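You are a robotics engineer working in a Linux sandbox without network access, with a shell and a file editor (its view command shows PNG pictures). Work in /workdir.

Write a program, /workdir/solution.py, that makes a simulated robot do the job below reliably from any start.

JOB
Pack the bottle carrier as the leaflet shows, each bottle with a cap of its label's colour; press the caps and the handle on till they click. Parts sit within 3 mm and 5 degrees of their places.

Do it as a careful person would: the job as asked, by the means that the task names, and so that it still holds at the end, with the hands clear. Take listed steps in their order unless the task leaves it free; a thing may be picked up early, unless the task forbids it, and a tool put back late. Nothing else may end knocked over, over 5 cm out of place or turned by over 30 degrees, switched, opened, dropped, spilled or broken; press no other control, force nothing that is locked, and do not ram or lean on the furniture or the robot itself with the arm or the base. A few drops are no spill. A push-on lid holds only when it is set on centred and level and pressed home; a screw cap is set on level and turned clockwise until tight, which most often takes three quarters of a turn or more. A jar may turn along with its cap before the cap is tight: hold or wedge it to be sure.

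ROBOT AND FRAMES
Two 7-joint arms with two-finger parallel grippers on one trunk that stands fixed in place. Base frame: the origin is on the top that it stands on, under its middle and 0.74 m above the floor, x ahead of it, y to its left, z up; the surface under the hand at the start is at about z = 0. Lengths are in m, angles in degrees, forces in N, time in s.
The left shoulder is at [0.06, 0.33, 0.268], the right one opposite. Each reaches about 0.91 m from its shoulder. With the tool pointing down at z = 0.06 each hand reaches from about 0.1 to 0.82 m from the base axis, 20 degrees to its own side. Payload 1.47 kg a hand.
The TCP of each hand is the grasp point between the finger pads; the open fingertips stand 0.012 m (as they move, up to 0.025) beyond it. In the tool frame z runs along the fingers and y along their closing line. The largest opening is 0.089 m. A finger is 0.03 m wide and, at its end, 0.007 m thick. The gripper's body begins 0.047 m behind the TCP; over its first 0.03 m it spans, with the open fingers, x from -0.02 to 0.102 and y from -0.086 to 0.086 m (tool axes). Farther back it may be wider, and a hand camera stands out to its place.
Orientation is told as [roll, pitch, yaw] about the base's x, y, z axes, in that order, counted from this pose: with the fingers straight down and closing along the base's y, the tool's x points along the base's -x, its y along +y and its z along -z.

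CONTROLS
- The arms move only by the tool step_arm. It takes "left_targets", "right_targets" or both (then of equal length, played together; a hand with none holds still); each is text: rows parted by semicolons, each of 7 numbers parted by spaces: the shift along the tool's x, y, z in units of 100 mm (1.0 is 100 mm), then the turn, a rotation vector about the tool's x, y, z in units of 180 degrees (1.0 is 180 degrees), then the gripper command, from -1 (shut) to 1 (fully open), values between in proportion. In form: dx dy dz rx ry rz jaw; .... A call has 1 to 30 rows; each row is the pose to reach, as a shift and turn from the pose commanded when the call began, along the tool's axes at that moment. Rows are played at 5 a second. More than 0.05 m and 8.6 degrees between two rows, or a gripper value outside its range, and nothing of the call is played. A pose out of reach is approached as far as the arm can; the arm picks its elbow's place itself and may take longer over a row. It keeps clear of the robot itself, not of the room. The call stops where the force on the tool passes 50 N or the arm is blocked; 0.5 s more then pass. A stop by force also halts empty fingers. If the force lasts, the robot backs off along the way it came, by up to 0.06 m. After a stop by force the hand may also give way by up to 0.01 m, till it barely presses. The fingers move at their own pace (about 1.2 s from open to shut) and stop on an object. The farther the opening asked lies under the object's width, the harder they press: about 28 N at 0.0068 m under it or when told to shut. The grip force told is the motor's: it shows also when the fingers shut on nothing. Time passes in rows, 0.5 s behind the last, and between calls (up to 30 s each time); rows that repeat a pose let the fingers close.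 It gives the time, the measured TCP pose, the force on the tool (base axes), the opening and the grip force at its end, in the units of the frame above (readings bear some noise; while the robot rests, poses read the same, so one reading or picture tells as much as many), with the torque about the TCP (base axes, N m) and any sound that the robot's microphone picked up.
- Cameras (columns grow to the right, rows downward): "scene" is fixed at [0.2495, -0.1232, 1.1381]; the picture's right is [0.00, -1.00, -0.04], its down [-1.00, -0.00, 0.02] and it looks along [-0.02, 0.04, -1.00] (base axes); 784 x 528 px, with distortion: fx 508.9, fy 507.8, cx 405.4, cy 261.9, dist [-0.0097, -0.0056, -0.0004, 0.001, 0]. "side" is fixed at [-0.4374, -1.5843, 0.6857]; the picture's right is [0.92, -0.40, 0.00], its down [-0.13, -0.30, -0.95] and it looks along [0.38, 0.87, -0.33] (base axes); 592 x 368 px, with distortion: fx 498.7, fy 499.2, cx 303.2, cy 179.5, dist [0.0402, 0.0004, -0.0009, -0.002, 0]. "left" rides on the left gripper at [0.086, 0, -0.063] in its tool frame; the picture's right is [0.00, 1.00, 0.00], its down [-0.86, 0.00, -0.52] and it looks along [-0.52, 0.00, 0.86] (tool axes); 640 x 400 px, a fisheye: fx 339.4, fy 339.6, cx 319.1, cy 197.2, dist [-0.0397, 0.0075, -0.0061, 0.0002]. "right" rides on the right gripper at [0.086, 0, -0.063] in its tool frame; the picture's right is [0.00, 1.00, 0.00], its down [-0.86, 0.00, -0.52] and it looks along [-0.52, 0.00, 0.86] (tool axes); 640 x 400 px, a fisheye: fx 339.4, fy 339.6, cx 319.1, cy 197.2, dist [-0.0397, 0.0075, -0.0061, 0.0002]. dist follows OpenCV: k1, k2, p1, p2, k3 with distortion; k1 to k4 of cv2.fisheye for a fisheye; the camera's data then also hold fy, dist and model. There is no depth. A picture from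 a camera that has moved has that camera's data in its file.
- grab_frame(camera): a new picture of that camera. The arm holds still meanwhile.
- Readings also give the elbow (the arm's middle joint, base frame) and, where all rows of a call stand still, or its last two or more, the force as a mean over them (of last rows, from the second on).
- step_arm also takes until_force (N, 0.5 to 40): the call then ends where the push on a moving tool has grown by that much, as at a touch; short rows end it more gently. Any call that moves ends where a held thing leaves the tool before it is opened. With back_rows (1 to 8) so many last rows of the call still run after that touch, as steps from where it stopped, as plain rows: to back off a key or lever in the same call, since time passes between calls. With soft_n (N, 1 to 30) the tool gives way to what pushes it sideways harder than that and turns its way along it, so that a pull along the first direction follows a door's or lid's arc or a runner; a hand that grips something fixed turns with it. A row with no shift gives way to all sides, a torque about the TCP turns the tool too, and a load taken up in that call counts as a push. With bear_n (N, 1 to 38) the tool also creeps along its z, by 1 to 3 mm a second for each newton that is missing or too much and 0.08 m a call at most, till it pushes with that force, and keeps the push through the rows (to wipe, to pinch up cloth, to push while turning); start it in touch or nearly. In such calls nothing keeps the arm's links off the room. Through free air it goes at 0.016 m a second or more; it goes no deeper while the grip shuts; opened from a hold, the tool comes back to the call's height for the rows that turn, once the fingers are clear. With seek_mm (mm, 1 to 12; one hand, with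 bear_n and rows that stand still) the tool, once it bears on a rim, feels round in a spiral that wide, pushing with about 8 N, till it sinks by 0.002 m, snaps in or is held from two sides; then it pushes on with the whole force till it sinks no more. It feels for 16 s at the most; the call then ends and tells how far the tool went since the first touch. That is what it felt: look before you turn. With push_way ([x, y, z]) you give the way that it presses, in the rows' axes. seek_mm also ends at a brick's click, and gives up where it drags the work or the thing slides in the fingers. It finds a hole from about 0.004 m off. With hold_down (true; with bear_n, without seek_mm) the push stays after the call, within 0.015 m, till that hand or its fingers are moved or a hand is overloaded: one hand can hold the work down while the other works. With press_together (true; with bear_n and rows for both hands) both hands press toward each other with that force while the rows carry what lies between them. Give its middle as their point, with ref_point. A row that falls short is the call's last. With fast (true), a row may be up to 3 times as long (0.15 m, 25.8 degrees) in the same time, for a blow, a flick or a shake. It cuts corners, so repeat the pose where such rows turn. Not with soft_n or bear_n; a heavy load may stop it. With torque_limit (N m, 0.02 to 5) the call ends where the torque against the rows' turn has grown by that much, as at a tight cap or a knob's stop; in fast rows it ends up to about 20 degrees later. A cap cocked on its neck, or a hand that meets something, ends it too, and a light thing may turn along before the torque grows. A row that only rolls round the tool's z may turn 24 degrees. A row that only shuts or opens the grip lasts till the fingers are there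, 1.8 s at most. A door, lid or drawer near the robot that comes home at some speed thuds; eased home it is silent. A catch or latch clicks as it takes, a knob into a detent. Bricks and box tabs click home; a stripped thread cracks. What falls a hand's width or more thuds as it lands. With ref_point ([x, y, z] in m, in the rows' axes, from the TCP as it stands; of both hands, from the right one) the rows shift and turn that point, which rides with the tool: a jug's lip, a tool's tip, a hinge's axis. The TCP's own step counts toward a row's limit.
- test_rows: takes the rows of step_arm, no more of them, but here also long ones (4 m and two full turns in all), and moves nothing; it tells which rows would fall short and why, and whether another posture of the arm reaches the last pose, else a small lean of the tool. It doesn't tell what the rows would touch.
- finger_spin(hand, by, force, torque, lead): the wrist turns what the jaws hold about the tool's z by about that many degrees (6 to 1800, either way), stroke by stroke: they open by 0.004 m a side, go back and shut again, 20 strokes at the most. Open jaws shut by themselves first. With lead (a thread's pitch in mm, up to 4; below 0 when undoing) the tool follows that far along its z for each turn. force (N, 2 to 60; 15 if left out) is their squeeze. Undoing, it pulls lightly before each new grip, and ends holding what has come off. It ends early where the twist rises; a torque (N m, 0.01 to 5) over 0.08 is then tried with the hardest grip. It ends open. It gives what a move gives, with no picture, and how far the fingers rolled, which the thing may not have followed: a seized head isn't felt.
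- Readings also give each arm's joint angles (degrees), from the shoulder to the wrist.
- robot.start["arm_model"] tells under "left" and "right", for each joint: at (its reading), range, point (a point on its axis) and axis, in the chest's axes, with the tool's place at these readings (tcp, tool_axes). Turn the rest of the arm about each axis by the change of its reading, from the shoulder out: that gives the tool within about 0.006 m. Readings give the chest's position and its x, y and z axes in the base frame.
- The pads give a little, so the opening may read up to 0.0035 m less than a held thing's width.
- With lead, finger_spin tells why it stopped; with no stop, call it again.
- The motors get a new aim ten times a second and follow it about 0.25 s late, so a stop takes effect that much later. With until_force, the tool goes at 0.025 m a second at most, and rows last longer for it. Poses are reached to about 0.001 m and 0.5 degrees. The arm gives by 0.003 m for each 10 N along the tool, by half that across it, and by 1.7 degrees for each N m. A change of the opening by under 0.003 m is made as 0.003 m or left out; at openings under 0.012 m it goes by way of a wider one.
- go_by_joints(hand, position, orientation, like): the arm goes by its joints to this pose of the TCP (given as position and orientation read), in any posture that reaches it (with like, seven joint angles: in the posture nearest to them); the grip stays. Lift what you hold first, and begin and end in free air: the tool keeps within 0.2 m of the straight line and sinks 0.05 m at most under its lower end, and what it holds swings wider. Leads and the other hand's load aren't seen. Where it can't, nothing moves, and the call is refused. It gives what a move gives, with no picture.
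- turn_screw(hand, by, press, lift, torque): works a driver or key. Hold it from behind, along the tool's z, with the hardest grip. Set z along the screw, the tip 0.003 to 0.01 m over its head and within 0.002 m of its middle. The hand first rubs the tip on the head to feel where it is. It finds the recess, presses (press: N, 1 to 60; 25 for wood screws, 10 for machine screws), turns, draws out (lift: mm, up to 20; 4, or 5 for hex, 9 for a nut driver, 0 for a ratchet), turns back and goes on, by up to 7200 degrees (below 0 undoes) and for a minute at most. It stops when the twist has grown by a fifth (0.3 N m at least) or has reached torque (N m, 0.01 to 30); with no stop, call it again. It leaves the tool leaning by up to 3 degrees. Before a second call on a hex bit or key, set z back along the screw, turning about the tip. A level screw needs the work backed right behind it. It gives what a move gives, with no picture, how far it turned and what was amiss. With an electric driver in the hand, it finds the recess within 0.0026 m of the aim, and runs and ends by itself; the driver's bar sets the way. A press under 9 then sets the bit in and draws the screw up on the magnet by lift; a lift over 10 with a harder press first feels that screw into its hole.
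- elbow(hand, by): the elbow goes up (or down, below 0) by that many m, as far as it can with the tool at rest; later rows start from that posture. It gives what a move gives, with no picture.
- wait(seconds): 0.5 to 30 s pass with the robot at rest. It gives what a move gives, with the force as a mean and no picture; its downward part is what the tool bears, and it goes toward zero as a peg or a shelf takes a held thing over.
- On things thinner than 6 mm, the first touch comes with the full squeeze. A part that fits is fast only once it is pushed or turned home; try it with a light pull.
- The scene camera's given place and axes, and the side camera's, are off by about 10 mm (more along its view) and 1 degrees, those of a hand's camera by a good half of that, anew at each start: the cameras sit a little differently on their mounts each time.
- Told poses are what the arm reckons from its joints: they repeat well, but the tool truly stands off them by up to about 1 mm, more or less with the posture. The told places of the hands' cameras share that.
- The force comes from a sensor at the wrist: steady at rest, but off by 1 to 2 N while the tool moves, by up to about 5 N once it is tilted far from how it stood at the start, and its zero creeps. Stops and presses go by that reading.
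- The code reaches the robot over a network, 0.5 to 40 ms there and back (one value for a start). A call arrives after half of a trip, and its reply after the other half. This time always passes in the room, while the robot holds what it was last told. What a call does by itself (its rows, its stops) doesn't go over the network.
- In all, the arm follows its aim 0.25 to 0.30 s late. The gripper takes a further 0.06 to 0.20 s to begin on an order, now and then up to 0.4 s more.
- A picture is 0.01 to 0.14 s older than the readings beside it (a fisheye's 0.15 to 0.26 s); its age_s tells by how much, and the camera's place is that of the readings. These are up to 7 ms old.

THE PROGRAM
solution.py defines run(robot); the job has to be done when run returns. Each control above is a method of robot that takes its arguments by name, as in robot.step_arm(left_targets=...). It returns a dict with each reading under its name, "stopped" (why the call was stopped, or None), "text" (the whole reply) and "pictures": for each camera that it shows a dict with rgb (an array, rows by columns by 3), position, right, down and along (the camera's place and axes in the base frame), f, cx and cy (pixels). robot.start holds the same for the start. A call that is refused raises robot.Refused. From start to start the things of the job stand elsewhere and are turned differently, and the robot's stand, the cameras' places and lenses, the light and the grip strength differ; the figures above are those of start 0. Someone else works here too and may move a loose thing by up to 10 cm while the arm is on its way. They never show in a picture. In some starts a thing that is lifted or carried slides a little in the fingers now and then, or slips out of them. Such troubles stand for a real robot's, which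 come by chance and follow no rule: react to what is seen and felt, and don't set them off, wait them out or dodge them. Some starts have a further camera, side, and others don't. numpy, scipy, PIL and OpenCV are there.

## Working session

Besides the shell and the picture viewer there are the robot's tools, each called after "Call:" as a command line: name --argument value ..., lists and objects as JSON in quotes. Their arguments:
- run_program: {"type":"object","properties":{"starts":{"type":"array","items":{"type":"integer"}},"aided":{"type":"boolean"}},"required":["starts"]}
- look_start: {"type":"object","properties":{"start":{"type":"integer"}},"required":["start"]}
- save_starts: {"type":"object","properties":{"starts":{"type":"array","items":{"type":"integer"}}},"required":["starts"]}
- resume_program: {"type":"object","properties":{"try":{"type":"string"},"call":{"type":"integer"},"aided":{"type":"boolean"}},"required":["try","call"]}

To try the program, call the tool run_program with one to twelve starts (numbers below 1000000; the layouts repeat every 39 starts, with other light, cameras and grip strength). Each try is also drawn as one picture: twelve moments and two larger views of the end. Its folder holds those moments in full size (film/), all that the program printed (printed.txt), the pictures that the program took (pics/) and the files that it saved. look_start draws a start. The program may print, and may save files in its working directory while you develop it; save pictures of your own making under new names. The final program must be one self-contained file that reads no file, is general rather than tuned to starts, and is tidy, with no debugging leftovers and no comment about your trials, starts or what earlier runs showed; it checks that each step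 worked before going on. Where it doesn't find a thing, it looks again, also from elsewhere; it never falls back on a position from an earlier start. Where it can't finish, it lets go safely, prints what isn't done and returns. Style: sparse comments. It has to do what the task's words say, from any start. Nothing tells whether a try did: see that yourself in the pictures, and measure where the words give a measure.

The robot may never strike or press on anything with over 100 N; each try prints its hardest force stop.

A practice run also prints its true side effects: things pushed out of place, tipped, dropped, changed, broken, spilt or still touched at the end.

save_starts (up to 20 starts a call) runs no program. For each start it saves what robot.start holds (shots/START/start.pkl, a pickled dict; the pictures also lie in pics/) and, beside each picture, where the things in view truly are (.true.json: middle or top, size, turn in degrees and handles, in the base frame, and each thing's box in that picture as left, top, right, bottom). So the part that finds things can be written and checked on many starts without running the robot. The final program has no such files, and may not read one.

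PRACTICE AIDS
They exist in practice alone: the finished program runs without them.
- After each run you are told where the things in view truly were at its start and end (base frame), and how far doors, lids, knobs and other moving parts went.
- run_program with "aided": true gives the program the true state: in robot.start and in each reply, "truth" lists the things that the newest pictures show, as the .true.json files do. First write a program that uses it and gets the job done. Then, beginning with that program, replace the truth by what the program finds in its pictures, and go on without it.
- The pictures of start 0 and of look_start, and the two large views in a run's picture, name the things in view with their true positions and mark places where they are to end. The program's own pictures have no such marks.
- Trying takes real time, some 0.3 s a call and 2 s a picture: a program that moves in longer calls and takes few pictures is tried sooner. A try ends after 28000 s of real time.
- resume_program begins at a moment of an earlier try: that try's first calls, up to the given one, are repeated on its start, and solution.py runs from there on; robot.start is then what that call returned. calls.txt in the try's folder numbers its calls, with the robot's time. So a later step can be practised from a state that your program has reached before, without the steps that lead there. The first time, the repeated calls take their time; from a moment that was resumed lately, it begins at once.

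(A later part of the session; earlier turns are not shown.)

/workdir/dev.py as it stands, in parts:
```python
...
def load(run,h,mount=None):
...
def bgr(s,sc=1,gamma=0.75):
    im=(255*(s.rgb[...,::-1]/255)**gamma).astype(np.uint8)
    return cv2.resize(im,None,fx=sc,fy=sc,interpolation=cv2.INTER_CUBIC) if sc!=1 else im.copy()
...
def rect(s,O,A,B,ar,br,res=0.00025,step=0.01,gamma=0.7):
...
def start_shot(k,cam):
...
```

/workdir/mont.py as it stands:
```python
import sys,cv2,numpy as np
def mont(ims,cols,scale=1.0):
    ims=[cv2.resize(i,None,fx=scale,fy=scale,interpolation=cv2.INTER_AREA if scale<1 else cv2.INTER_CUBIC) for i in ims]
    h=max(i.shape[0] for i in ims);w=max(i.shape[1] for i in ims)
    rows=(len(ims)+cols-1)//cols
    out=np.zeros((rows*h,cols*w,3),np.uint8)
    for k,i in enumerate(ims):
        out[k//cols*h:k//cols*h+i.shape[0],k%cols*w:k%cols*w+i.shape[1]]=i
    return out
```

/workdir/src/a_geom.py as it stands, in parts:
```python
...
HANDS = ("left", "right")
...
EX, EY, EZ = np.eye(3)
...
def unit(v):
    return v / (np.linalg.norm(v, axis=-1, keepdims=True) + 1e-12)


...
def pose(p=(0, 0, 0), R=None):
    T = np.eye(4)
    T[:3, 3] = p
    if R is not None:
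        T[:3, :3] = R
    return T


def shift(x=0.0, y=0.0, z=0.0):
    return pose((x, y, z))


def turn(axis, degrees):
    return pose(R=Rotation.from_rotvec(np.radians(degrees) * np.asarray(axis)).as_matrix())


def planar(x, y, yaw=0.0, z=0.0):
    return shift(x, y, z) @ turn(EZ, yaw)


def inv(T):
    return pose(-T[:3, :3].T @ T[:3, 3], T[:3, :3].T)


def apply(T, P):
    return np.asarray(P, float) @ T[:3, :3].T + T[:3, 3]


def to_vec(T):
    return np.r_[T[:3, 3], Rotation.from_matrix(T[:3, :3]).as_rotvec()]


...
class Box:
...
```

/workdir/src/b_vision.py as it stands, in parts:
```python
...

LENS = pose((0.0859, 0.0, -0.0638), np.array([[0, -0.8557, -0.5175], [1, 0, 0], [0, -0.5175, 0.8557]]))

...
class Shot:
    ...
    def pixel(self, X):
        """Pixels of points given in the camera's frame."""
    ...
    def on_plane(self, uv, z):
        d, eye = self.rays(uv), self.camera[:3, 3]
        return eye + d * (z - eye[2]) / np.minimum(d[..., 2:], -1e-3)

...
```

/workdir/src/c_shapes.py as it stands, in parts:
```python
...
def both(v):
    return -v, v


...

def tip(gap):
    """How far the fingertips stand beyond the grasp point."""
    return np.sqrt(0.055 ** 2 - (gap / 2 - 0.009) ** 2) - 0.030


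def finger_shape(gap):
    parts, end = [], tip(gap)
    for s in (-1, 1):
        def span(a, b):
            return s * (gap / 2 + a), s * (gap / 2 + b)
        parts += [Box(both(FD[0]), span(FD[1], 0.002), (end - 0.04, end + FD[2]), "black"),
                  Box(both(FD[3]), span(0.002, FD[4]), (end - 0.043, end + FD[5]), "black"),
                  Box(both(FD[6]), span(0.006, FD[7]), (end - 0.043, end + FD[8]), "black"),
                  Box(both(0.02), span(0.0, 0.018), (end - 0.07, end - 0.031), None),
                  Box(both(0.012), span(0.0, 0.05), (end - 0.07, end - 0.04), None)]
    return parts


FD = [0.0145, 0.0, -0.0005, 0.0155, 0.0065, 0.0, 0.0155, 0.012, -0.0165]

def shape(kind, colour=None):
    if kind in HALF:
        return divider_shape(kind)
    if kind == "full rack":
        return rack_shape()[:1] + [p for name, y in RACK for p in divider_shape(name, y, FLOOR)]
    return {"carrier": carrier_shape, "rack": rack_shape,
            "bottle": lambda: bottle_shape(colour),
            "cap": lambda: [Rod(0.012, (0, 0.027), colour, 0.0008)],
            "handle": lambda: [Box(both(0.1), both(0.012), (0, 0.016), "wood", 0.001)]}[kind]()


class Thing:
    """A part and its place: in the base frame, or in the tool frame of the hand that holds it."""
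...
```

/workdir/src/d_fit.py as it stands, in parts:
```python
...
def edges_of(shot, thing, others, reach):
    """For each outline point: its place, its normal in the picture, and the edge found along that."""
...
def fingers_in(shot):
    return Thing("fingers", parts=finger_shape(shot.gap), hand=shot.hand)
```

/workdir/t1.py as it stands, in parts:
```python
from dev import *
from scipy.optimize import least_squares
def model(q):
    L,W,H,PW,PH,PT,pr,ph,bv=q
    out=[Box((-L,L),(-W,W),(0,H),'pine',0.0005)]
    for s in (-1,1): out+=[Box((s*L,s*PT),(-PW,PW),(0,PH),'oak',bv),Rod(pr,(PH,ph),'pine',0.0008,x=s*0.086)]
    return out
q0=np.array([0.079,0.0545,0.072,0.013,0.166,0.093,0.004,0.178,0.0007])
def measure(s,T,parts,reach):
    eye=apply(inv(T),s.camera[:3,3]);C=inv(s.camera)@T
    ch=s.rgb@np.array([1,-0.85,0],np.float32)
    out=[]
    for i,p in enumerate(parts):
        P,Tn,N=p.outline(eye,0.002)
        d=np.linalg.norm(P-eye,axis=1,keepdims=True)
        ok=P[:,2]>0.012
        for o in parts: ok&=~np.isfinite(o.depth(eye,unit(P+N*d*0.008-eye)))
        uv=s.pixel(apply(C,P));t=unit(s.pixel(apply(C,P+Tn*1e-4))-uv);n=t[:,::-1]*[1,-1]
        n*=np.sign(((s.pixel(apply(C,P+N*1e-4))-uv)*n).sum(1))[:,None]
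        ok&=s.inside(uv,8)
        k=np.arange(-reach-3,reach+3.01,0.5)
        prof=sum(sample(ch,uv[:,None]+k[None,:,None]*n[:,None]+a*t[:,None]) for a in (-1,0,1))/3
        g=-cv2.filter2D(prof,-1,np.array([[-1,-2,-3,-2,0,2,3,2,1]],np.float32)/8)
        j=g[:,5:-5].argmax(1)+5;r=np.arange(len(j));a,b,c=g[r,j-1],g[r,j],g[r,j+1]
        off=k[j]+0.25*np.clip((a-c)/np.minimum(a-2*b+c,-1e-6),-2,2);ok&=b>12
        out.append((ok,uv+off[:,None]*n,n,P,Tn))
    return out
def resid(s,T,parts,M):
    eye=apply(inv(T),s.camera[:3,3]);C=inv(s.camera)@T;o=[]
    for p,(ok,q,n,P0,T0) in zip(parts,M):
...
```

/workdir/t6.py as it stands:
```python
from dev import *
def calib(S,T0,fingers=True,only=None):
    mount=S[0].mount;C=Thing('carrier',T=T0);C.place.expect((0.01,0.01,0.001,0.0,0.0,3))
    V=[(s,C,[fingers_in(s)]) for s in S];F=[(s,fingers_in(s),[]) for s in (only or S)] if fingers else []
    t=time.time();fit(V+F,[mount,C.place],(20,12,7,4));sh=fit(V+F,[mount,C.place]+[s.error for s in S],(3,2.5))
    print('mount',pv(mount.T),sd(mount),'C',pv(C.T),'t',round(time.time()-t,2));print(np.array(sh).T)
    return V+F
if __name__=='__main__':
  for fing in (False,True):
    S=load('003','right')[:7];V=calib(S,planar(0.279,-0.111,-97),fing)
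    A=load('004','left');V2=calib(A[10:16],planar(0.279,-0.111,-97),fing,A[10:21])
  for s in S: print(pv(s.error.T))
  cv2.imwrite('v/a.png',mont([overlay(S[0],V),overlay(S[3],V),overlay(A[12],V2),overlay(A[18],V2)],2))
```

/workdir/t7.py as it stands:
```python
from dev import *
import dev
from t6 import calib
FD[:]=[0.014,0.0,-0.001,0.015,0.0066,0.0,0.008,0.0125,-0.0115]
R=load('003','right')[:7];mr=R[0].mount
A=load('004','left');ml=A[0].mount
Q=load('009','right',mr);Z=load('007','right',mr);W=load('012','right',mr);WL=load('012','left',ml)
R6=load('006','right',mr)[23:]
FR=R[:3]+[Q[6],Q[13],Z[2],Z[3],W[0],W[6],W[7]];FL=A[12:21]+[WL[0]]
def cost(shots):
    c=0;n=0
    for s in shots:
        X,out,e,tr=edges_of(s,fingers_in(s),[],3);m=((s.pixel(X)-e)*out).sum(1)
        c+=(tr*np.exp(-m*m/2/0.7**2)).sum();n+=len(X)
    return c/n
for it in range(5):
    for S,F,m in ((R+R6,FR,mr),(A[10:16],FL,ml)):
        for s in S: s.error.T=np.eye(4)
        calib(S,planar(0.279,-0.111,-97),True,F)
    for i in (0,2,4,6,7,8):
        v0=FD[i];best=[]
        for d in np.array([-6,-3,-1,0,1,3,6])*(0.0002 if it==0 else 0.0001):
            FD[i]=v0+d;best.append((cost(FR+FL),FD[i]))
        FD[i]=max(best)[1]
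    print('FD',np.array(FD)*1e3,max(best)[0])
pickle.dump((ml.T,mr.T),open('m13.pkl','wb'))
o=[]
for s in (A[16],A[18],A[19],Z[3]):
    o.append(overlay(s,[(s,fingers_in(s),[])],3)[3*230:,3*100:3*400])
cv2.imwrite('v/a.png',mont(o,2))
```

View /workdir/v/a.png

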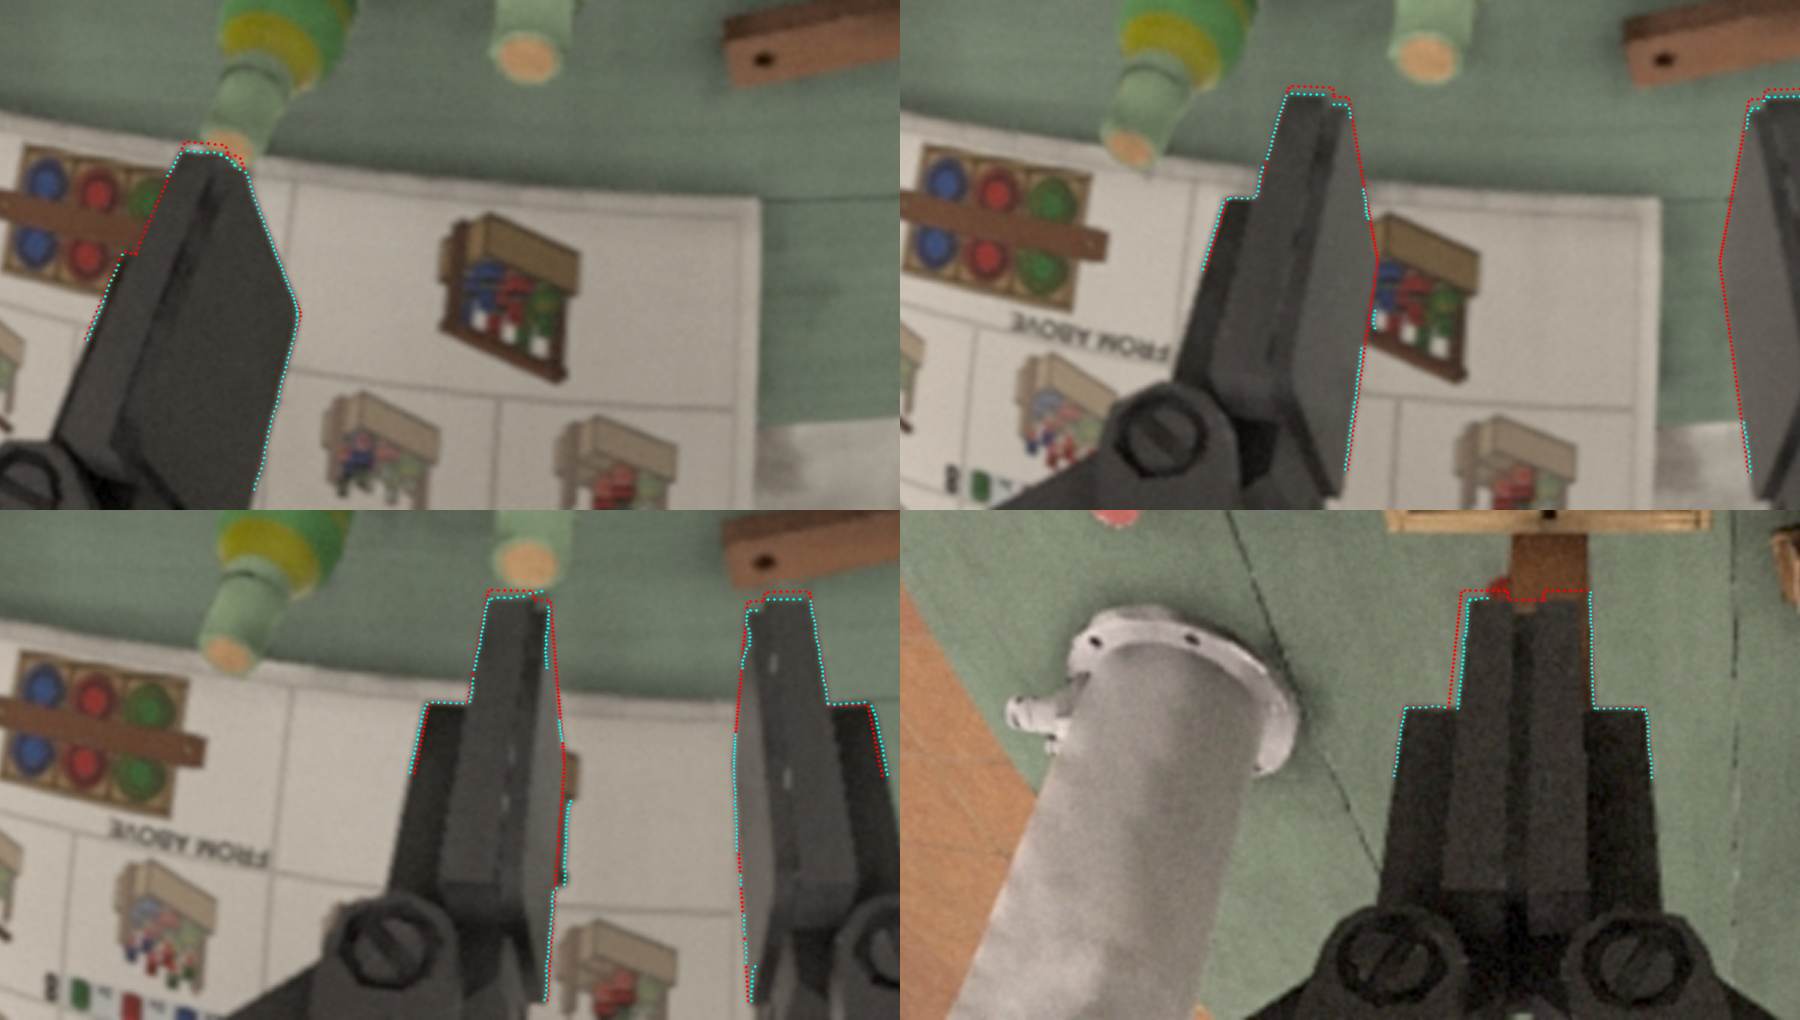

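```bash
cd /workdir; python - <<'EOF'
s=open('t7.py').read()
a=s.index('for it in range(5)');b=s.index('pickle.dump')
s=s[:a]+'''from scipy.optimize import least_squares
FD[:]=[0.0138,0.0,-0.001,0.015,0.007,0.0,0.0098,0.0125,-0.012]
idx=[0,2,4,6,7,8]
for it in range(3):
    for S,F,m in ((R+R6,FR,mr),(A[10:16],FL,ml)):
        for s in S: s.error.T=np.eye(4)
        if it==0: m.T=pickle.load(open('m13.pkl','rb'))[m is mr]
        calib(S,planar(0.279,-0.111,-97),True,F)
    for rep in range(3):
        E=[edges_of(s,fingers_in(s),[],4) for s in FR+FL];f0=np.array(FD);m0=(ml.T,mr.T)
        P=[apply(s.lens@s.mount.T,e[0]) for s,e in zip(FR+FL,E)]
        def moved(p,s,f):
            q=p.copy();end=tip(s.gap);y=abs(p[:,1])-s.gap/2;sg=np.sign(p[:,1]);d=f-f0
            def near(a,b): return abs(a-b)<1e-6
            q[:,0]+=np.sign(p[:,0])*(near(abs(p[:,0]),f0[0])*d[0]+near(abs(p[:,0]),f0[6])*d[6])
            q[:,2]+=near(p[:,2],end+f0[2])*d[2]+near(p[:,2],end+f0[8])*d[8]
            q[:,1]+=sg*(near(y,f0[4])*d[4]+near(y,f0[7])*d[7])
            return q
        def res(x):
            f=f0.copy();f[idx]+=x[:6];o=[]
            for s,e,p in zip(FR+FL,E,P):
                k=s.mount is mr;M=m0[k]@shift(*x[6+3*k:9+3*k])
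                o.append(((s.pixel(apply(inv(s.lens@M),moved(p,s,f)))-e[2])*e[1]).sum(1)*(e[3]>0.5))
            return np.concatenate(o)
        x=least_squares(res,np.zeros(12),loss='soft_l1',f_scale=1.0/(rep+1),x_scale=1e-3).x
        f0[idx]+=x[:6];FD[:]=list(f0);ml.T=m0[0]@shift(*x[6:9]);mr.T=m0[1]@shift(*x[9:])
        print('FD',f0*1e3,x[6:]*1e3,cost(FR+FL))
'''+s[b:]
open('t7.py','w').write(s)
EOF
python t7.py | grep -v '^\[\[\|^ \['
```

```text
mount [ 3.7  -4.15  1.28  0.47 -0.01  0.17] [0.08 0.07 0.07 0.03 0.03 0.04] C [ 279.14 -111.17   -1.65    0.     -0.    -96.74] t 1.29
mount [ 0.4  -5.98  0.02 -0.07  0.34 -0.21] [0.12 0.09 0.06 0.05 0.05 0.04] C [ 278.73 -111.09   -0.86    0.     -0.    -96.95] t 0.78
FD [ 13.8    0.    -1.    15.     7.32   0.     9.8   12.91 -12.  ] [-0.02 -0.19 -0.06 -0.02 -0.14 -0.33] 0.5854520878274174
FD [ 13.8    0.    -1.    15.     7.35   0.     9.8   12.92 -12.  ] [ 0.01 -0.03 -0.05  0.01 -0.04 -0.05] 0.5904475353726452
FD [ 13.8    0.    -1.    15.     7.36   0.     9.8   12.92 -12.  ] [ 0.   -0.01 -0.02  0.01 -0.01 -0.02] 0.5921199884234291
mount [ 3.76 -4.39  0.8   0.45 -0.02  0.19] [0.08 0.07 0.06 0.03 0.03 0.03] C [ 278.97 -111.2    -1.23    0.     -0.    -96.75] t 1.35
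mount [ 0.37 -6.3  -0.17 -0.09  0.35 -0.23] [0.12 0.09 0.06 0.05 0.05 0.03] C [ 278.65 -110.92   -0.73    0.     -0.    -96.93] t 0.81
FD [ 13.8    0.    -1.    15.     7.33   0.     9.8   12.93 -12.  ] [-0.03  0.06  0.14 -0.05  0.06  0.17] 0.5866998298395103
FD [ 13.8    0.    -1.    15.     7.35   0.     9.8   12.92 -12.  ] [ 0.01 -0.01 -0.04  0.01 -0.03 -0.05] 0.5907830991464381
FD [ 13.8    0.    -1.    15.     7.36   0.     9.8   12.92 -12.  ] [ 0.   -0.01 -0.02  0.01 -0.01 -0.02] 0.5923864288190794
mount [ 3.76 -4.39  0.8   0.45 -0.02  0.19] [0.08 0.07 0.06 0.03 0.03 0.03] C [ 278.97 -111.2    -1.23    0.     -0.    -96.75] t 1.26
mount [ 0.36 -6.3  -0.17 -0.09  0.35 -0.23] [0.12 0.09 0.06 0.05 0.05 0.03] C [ 278.65 -110.92   -0.73    0.     -0.    -96.93] t 0.75
FD [ 13.8    0.    -1.    15.     7.33   0.     9.8   12.93 -12.  ] [-0.03  0.06  0.14 -0.05  0.06  0.17] 0.5866835881328225
FD [ 13.8    0.    -1.    15.     7.35   0.     9.8   12.92 -12.  ] [ 0.01 -0.01 -0.04  0.01 -0.03 -0.05] 0.5907873012687036
FD [ 13.8    0.    -1.    15.     7.36   0.     9.8   12.92 -12.  ] [ 0.   -0.01 -0.02  0.01 -0.01 -0.02] 0.5923393745451637
```

```bash
cd /workdir; python - <<'EOF'
s=open('src/b_vision.py').read()
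s=s.replace("LENS = pose((0.0859, 0.0, -0.0638), np.array([[0, -0.8557, -0.5175], [1, 0, 0], [0, -0.5175, 0.8557]]))","LENS = shift(0.0859, 0.0, -0.0638) @ turn(EY, -31.165) @ turn(EZ, 90)")
open('src/b_vision.py','w').write(s)
EOF
python -c "
from dev import *
np.set_printoptions(precision=4);print(LENS)"; python t7.py | grep -v '^\[\[\|^ \['
```

```text
[[ 0.     -0.8557 -0.5175  0.0859]
 [ 1.      0.      0.      0.    ]
 [ 0.     -0.5175  0.8557 -0.0638]
 [ 0.      0.      0.      1.    ]]
mount [ 3.69 -4.15  1.28  0.47 -0.01  0.17] [0.08 0.07 0.07 0.03 0.03 0.04] C [ 279.14 -111.17   -1.64    0.     -0.    -96.74] t 1.33
mount [ 0.4  -5.98  0.02 -0.07  0.34 -0.21] [0.12 0.09 0.06 0.05 0.05 0.04] C [ 278.73 -111.09   -0.85    0.     -0.    -96.95] t 0.8
FD [ 14.26   0.    -0.06  15.     7.12   0.     8.9   13.11 -10.82] [-0.02 -0.19  0.94 -0.03 -0.11  0.66] 0.6163196933067271
FD [ 14.53   0.     0.26  15.     7.06   0.     8.48  13.21 -10.36] [0.   0.04 0.4  0.01 0.06 0.41] 0.633849679028287
FD [ 14.64   0.     0.38  15.     7.03   0.     8.26  13.29 -10.13] [-0.    0.02  0.14  0.01  0.02  0.15] 0.6378262948040677
mount [ 3.72 -4.16  2.42  0.49 -0.02  0.15] [0.08 0.06 0.06 0.03 0.03 0.03] C [ 279.29 -111.13   -2.74    0.     -0.    -96.72] t 1.36
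mount [ 0.27 -6.11  1.47 -0.06  0.37 -0.26] [0.11 0.09 0.06 0.05 0.05 0.03] C [ 278.88 -111.24   -2.2     0.     -0.    -96.89] t 0.77
FD [ 14.6    0.     0.32  15.     6.99   0.     8.51  13.13 -10.35] [-0.01  0.    0.05 -0.05 -0.02  0.08] 0.6291408159333803
FD [ 14.65   0.     0.38  15.     7.01   0.     8.34  13.23 -10.19] [ 0.   -0.    0.01  0.02  0.    0.  ] 0.6365415565198823
FD [ 14.7    0.     0.43  15.     7.01   0.     8.19  13.3  -10.06] [0.   0.01 0.06 0.01 0.01 0.06] 0.6401438938516296
mount [ 3.71 -4.14  2.5   0.49 -0.02  0.15] [0.08 0.06 0.06 0.03 0.03 0.03] C [ 279.31 -111.12   -2.81    0.     -0.    -96.72] t 1.27
mount [ 0.26 -6.09  1.54 -0.06  0.37 -0.26] [0.11 0.09 0.05 0.05 0.05 0.03] C [ 278.89 -111.26   -2.26    0.     -0.    -96.89] t 0.75
FD [ 14.63   0.     0.37  15.     6.98   0.     8.48  13.13 -10.3 ] [-0.01 -0.01  0.04 -0.05 -0.03  0.06] 0.6280114188989375
FD [ 14.68   0.     0.4   15.     7.     0.     8.3   13.23 -10.16] [ 0.    0.01 -0.01  0.02  0.01 -0.01] 0.6365855797123566
FD [ 14.72   0.     0.45  15.     7.     0.     8.17  13.3  -10.03] [0.   0.   0.04 0.01 0.01 0.04] 0.640040195104274
```

View /workdir/v/a.png

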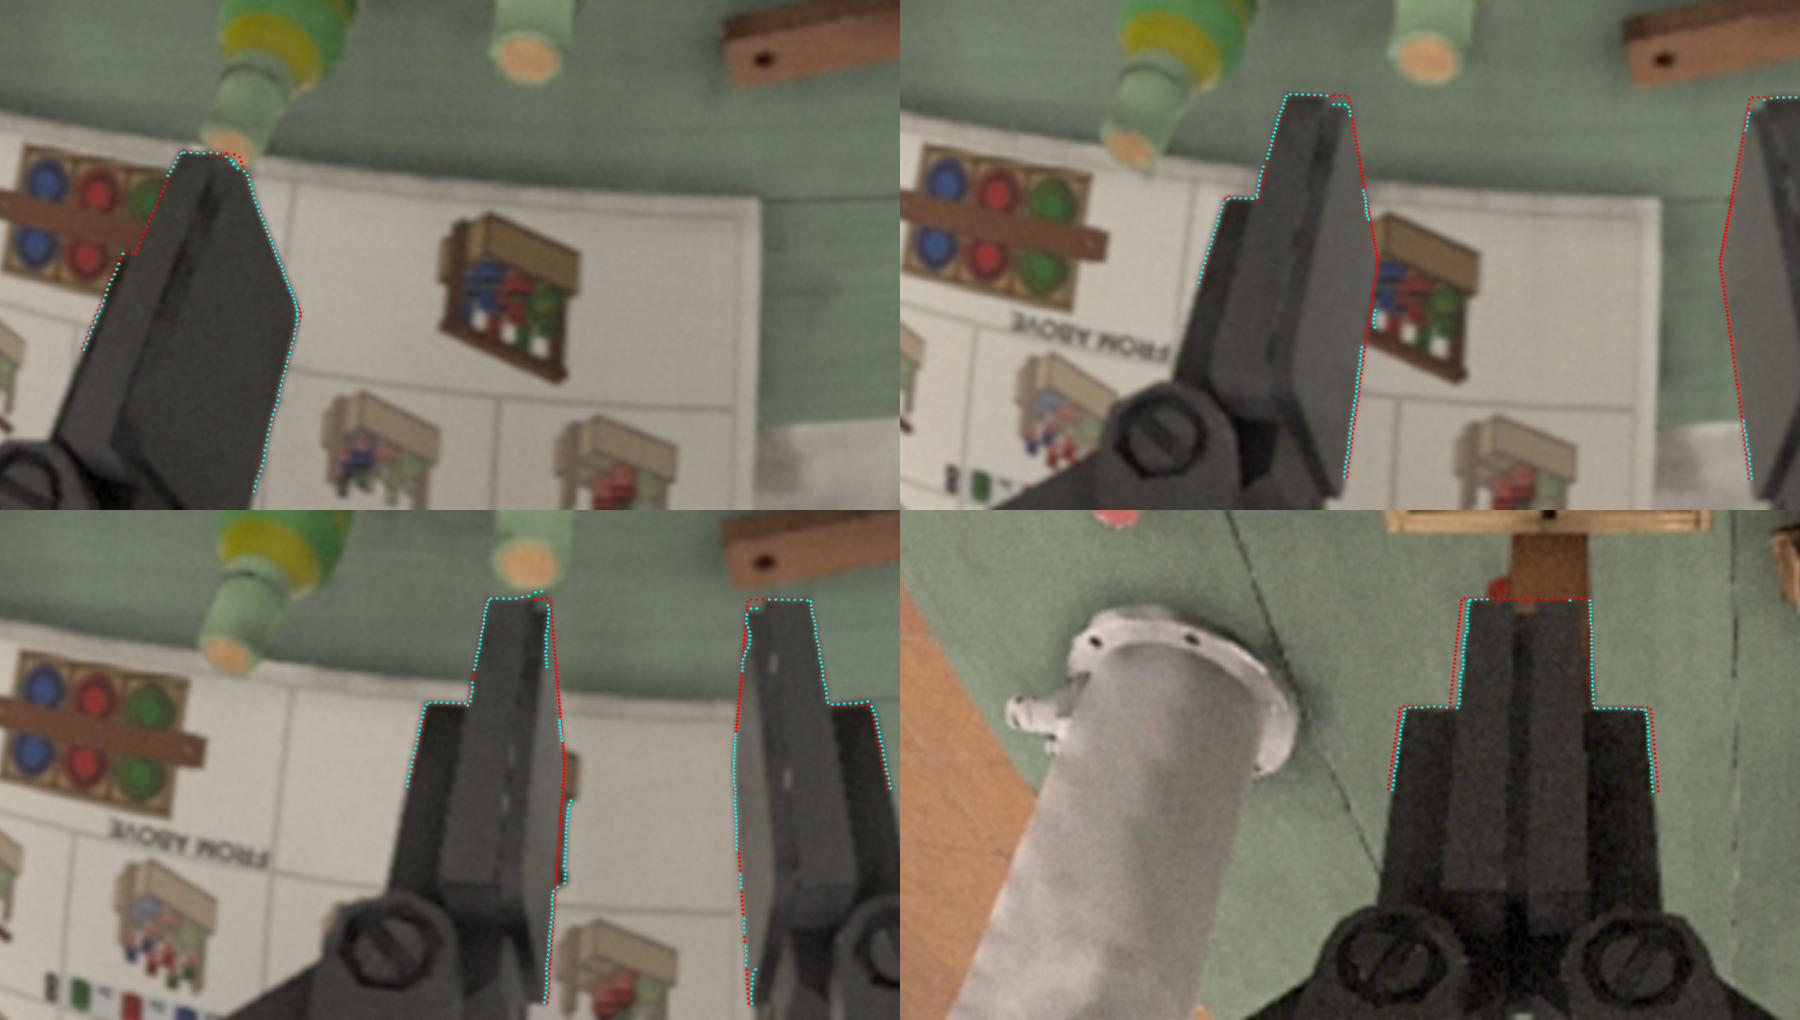

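```bash
cd /workdir; cat > t8.py <<'EOF'
from dev import *
FD[:]=[0.0146,0,0.0003,0.015,0.007,0,0.0083,0.0132,-0.0102]
o=[]
for k in range(39):
    for h in HANDS:
        s=start_shot(k,h);F=fingers_in(s)
        best=[]
        for dx in (-.005,0,.005):
          for dy in (-.005,0,.005):
            s.mount.T=shift(dx,dy,0);sh=fit([(s,F,[])],[s.mount],(12,6,3));best.append((sh[0][0],s.mount.T))
        b=max(best,key=lambda x:x[0]);v=to_vec(LENS@b[1]@inv(LENS));o.append([*(LENS[:3,:3]@b[1][:3,3])*1e3,*np.degrees(v[3:]),b[0]])
o=np.array(o);print(o.mean(0),o.std(0),np.percentile(o,[0,5,50,95,100],axis=0))
EOF
python t8.py
```

```text
[ 0.14 -0.05  2.27 -0.04 -0.1  -0.05  0.87] [3.93 3.5  5.22 0.24 0.21 0.28 0.15] [[-11.76  -6.73 -11.57  -0.6   -0.76  -0.85   0.24]
 [ -6.87  -5.35  -6.35  -0.47  -0.5   -0.49   0.41]
 [  0.48  -0.11   2.27  -0.04  -0.06  -0.04   0.92]
 [  5.87   6.32  11.09   0.3    0.21   0.35   0.97]
 [  8.73   9.36  14.6    0.53   0.38   0.64   0.97]]
```

```bash
cd /workdir; python - <<'EOF'
s=open('src/c_shapes.py').read()
a=s.index('def tip(');b=s.index('def shape(')
s=s[:a]+'''def tip(gap):
    """How far the fingertips stand beyond the grasp point."""
    return np.sqrt(0.055 ** 2 - (gap / 2 - 0.009) ** 2) - 0.0324


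def finger_shape(gap):
    parts, end = [], tip(gap)
    for s in (-1, 1):
        for x, y, z, skin in ((0.0146, (0, 0.002), (-0.04, 0.0003), "black"),
                              (0.015, (0.002, 0.007), (-0.043, 0), "black"),
                              (0.0083, (0.006, 0.0132), (-0.043, -0.0102), "black"),
                              (0.02, (0, 0.018), (-0.07, -0.029), None),
                              (0.012, (0, 0.05), (-0.07, -0.038), None)):
            parts.append(Box(both(x), s * (gap / 2 + np.array(y)), end + np.array(z), skin))
    return parts


'''+s[b:]
open('src/c_shapes.py','w').write(s)
EOF
cat > t9.py <<'EOF'
from dev import *
from t6 import calib
R=load('003','right');A=load('004','left')
calib(R[:7],planar(0.279,-0.111,-97));calib(A[10:16],planar(0.279,-0.111,-97),True,A[10:20])
pickle.dump((A[0].mount.T,R[0].mount.T),open('m13.pkl','wb'))
cv2.imwrite('v/a.png',mont([bgr(s) for s in (A[0],A[2],A[4],A[8],A[11],A[13],R[2],R[8],R[10])],3))
EOF
python t9.py
```

```text
mount [ 3.37 -2.75  0.1   0.53  0.08  0.03] [0.14 0.08 0.05 0.05 0.06 0.04] C [ 279.76 -110.84   -0.25   -0.     -0.    -96.59] t 0.7
[[  0.88   0.87   0.77   0.78   0.92   0.94   0.95   0.66   0.73   0.78   0.93   0.8    0.7    0.69]
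 [650.   616.   701.   836.   651.   990.   668.   261.   261.   261.   261.   261.   261.   261.  ]]
mount [ 0.31 -4.74 -0.65 -0.02  0.36 -0.25] [0.12 0.09 0.05 0.05 0.05 0.03] C [ 278.94 -111.6     0.01    0.     -0.    -96.9 ] t 0.77
[[  0.82   0.94   0.88   0.87   0.8    0.86   0.84   0.48   0.84   0.64   0.86   0.83   0.89   0.84   0.53   0.6 ]
 [553.   823.   766.   745.   807.   807.   247.   247.   247.   247.   247.   247.   247.   276.   294.   316.  ]]
```

View /workdir/v/a.png

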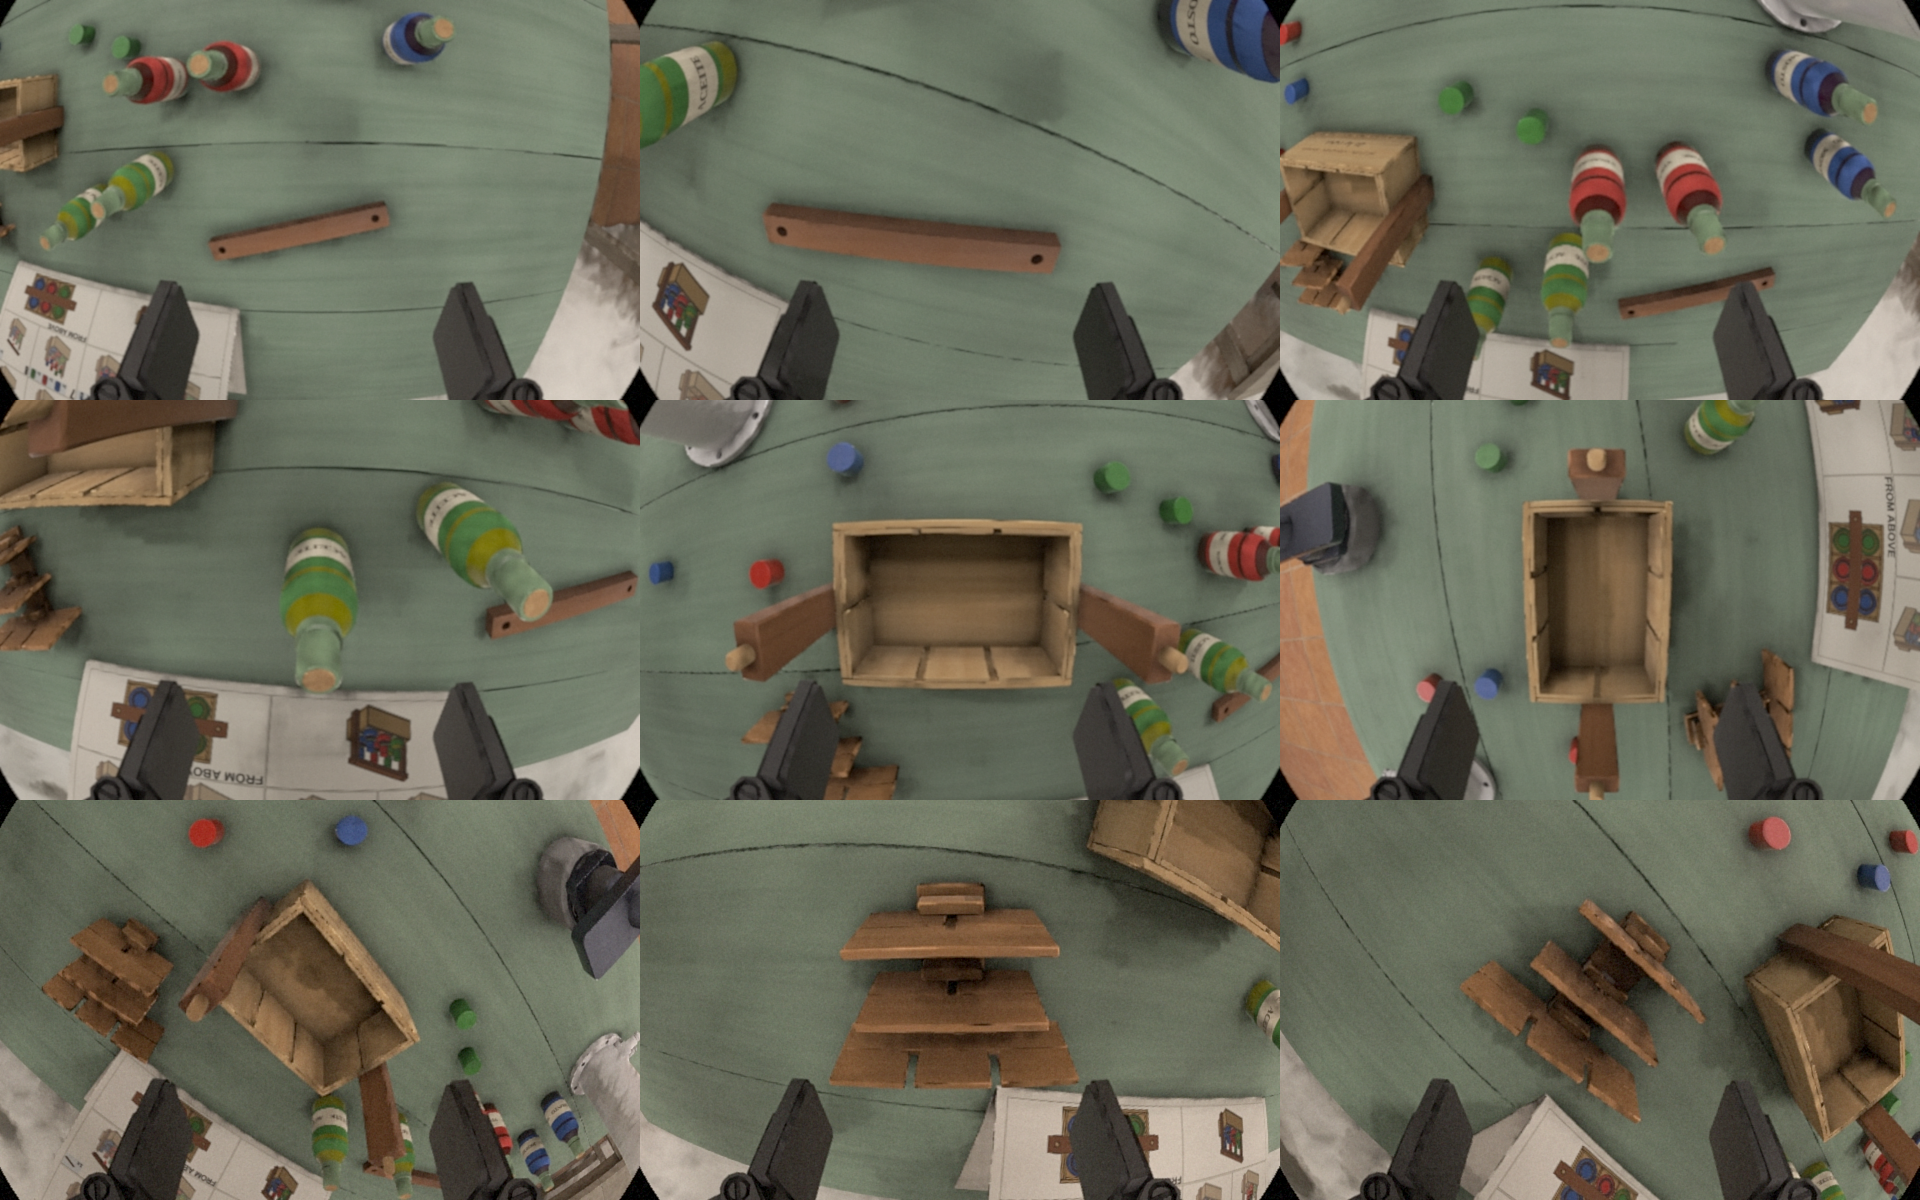

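```bash
cd /workdir; cat > t10.py <<'EOF'
from dev import *
Ml,Mr=pickle.load(open('m13.pkl','rb'))
R=load('003','right');A=load('004','left');R[0].mount.T=Mr;A[0].mount.T=Ml
W=load('012','left',A[0].mount)
print(R[8].on_plane([[355,288],[625,298],[315,383]],0)*1e3,A[8].on_plane([[88,262]],0)*1e3,A[0].on_plane([[240,310],[247,395]],0)*1e3)
a=A[8].on_plane([88,262],0);b=A[0].on_plane([240,310],0)
m=(a+b)/2;u=unit(a-b);n=np.cross(EZ,u);print(m,np.linalg.norm(a-b),np.degrees(np.arctan2(u[1],u[0])))
sc=load('009','scene');S=sc[0]
C=Thing('carrier',T=planar(0.279,-0.111,-97))
o=[]
for t in (20,25,30):
    up=np.cos(np.radians(t))*EZ+np.sin(np.radians(t))*n
    o+=[rect(s,m,u,up,(-0.25,0.25),(-0.02,0.36),0.001,0.05) for s in (W[3],W[2],S)]
cv2.imwrite('v/a.png',mont(o,3))
EOF
python t10.py
```

```text
[[ 523.91 -218.61   -0.  ]
 [ 558.77  222.88    0.  ]
 [ 701.4  -232.92    0.  ]] [[ 523.69 -223.25    0.  ]] [[556.28 200.25   0.  ]
 [750.47 184.16   0.  ]]
[ 0.54 -0.01  0.  ] 0.42474930805844063 -94.4015782742631
```

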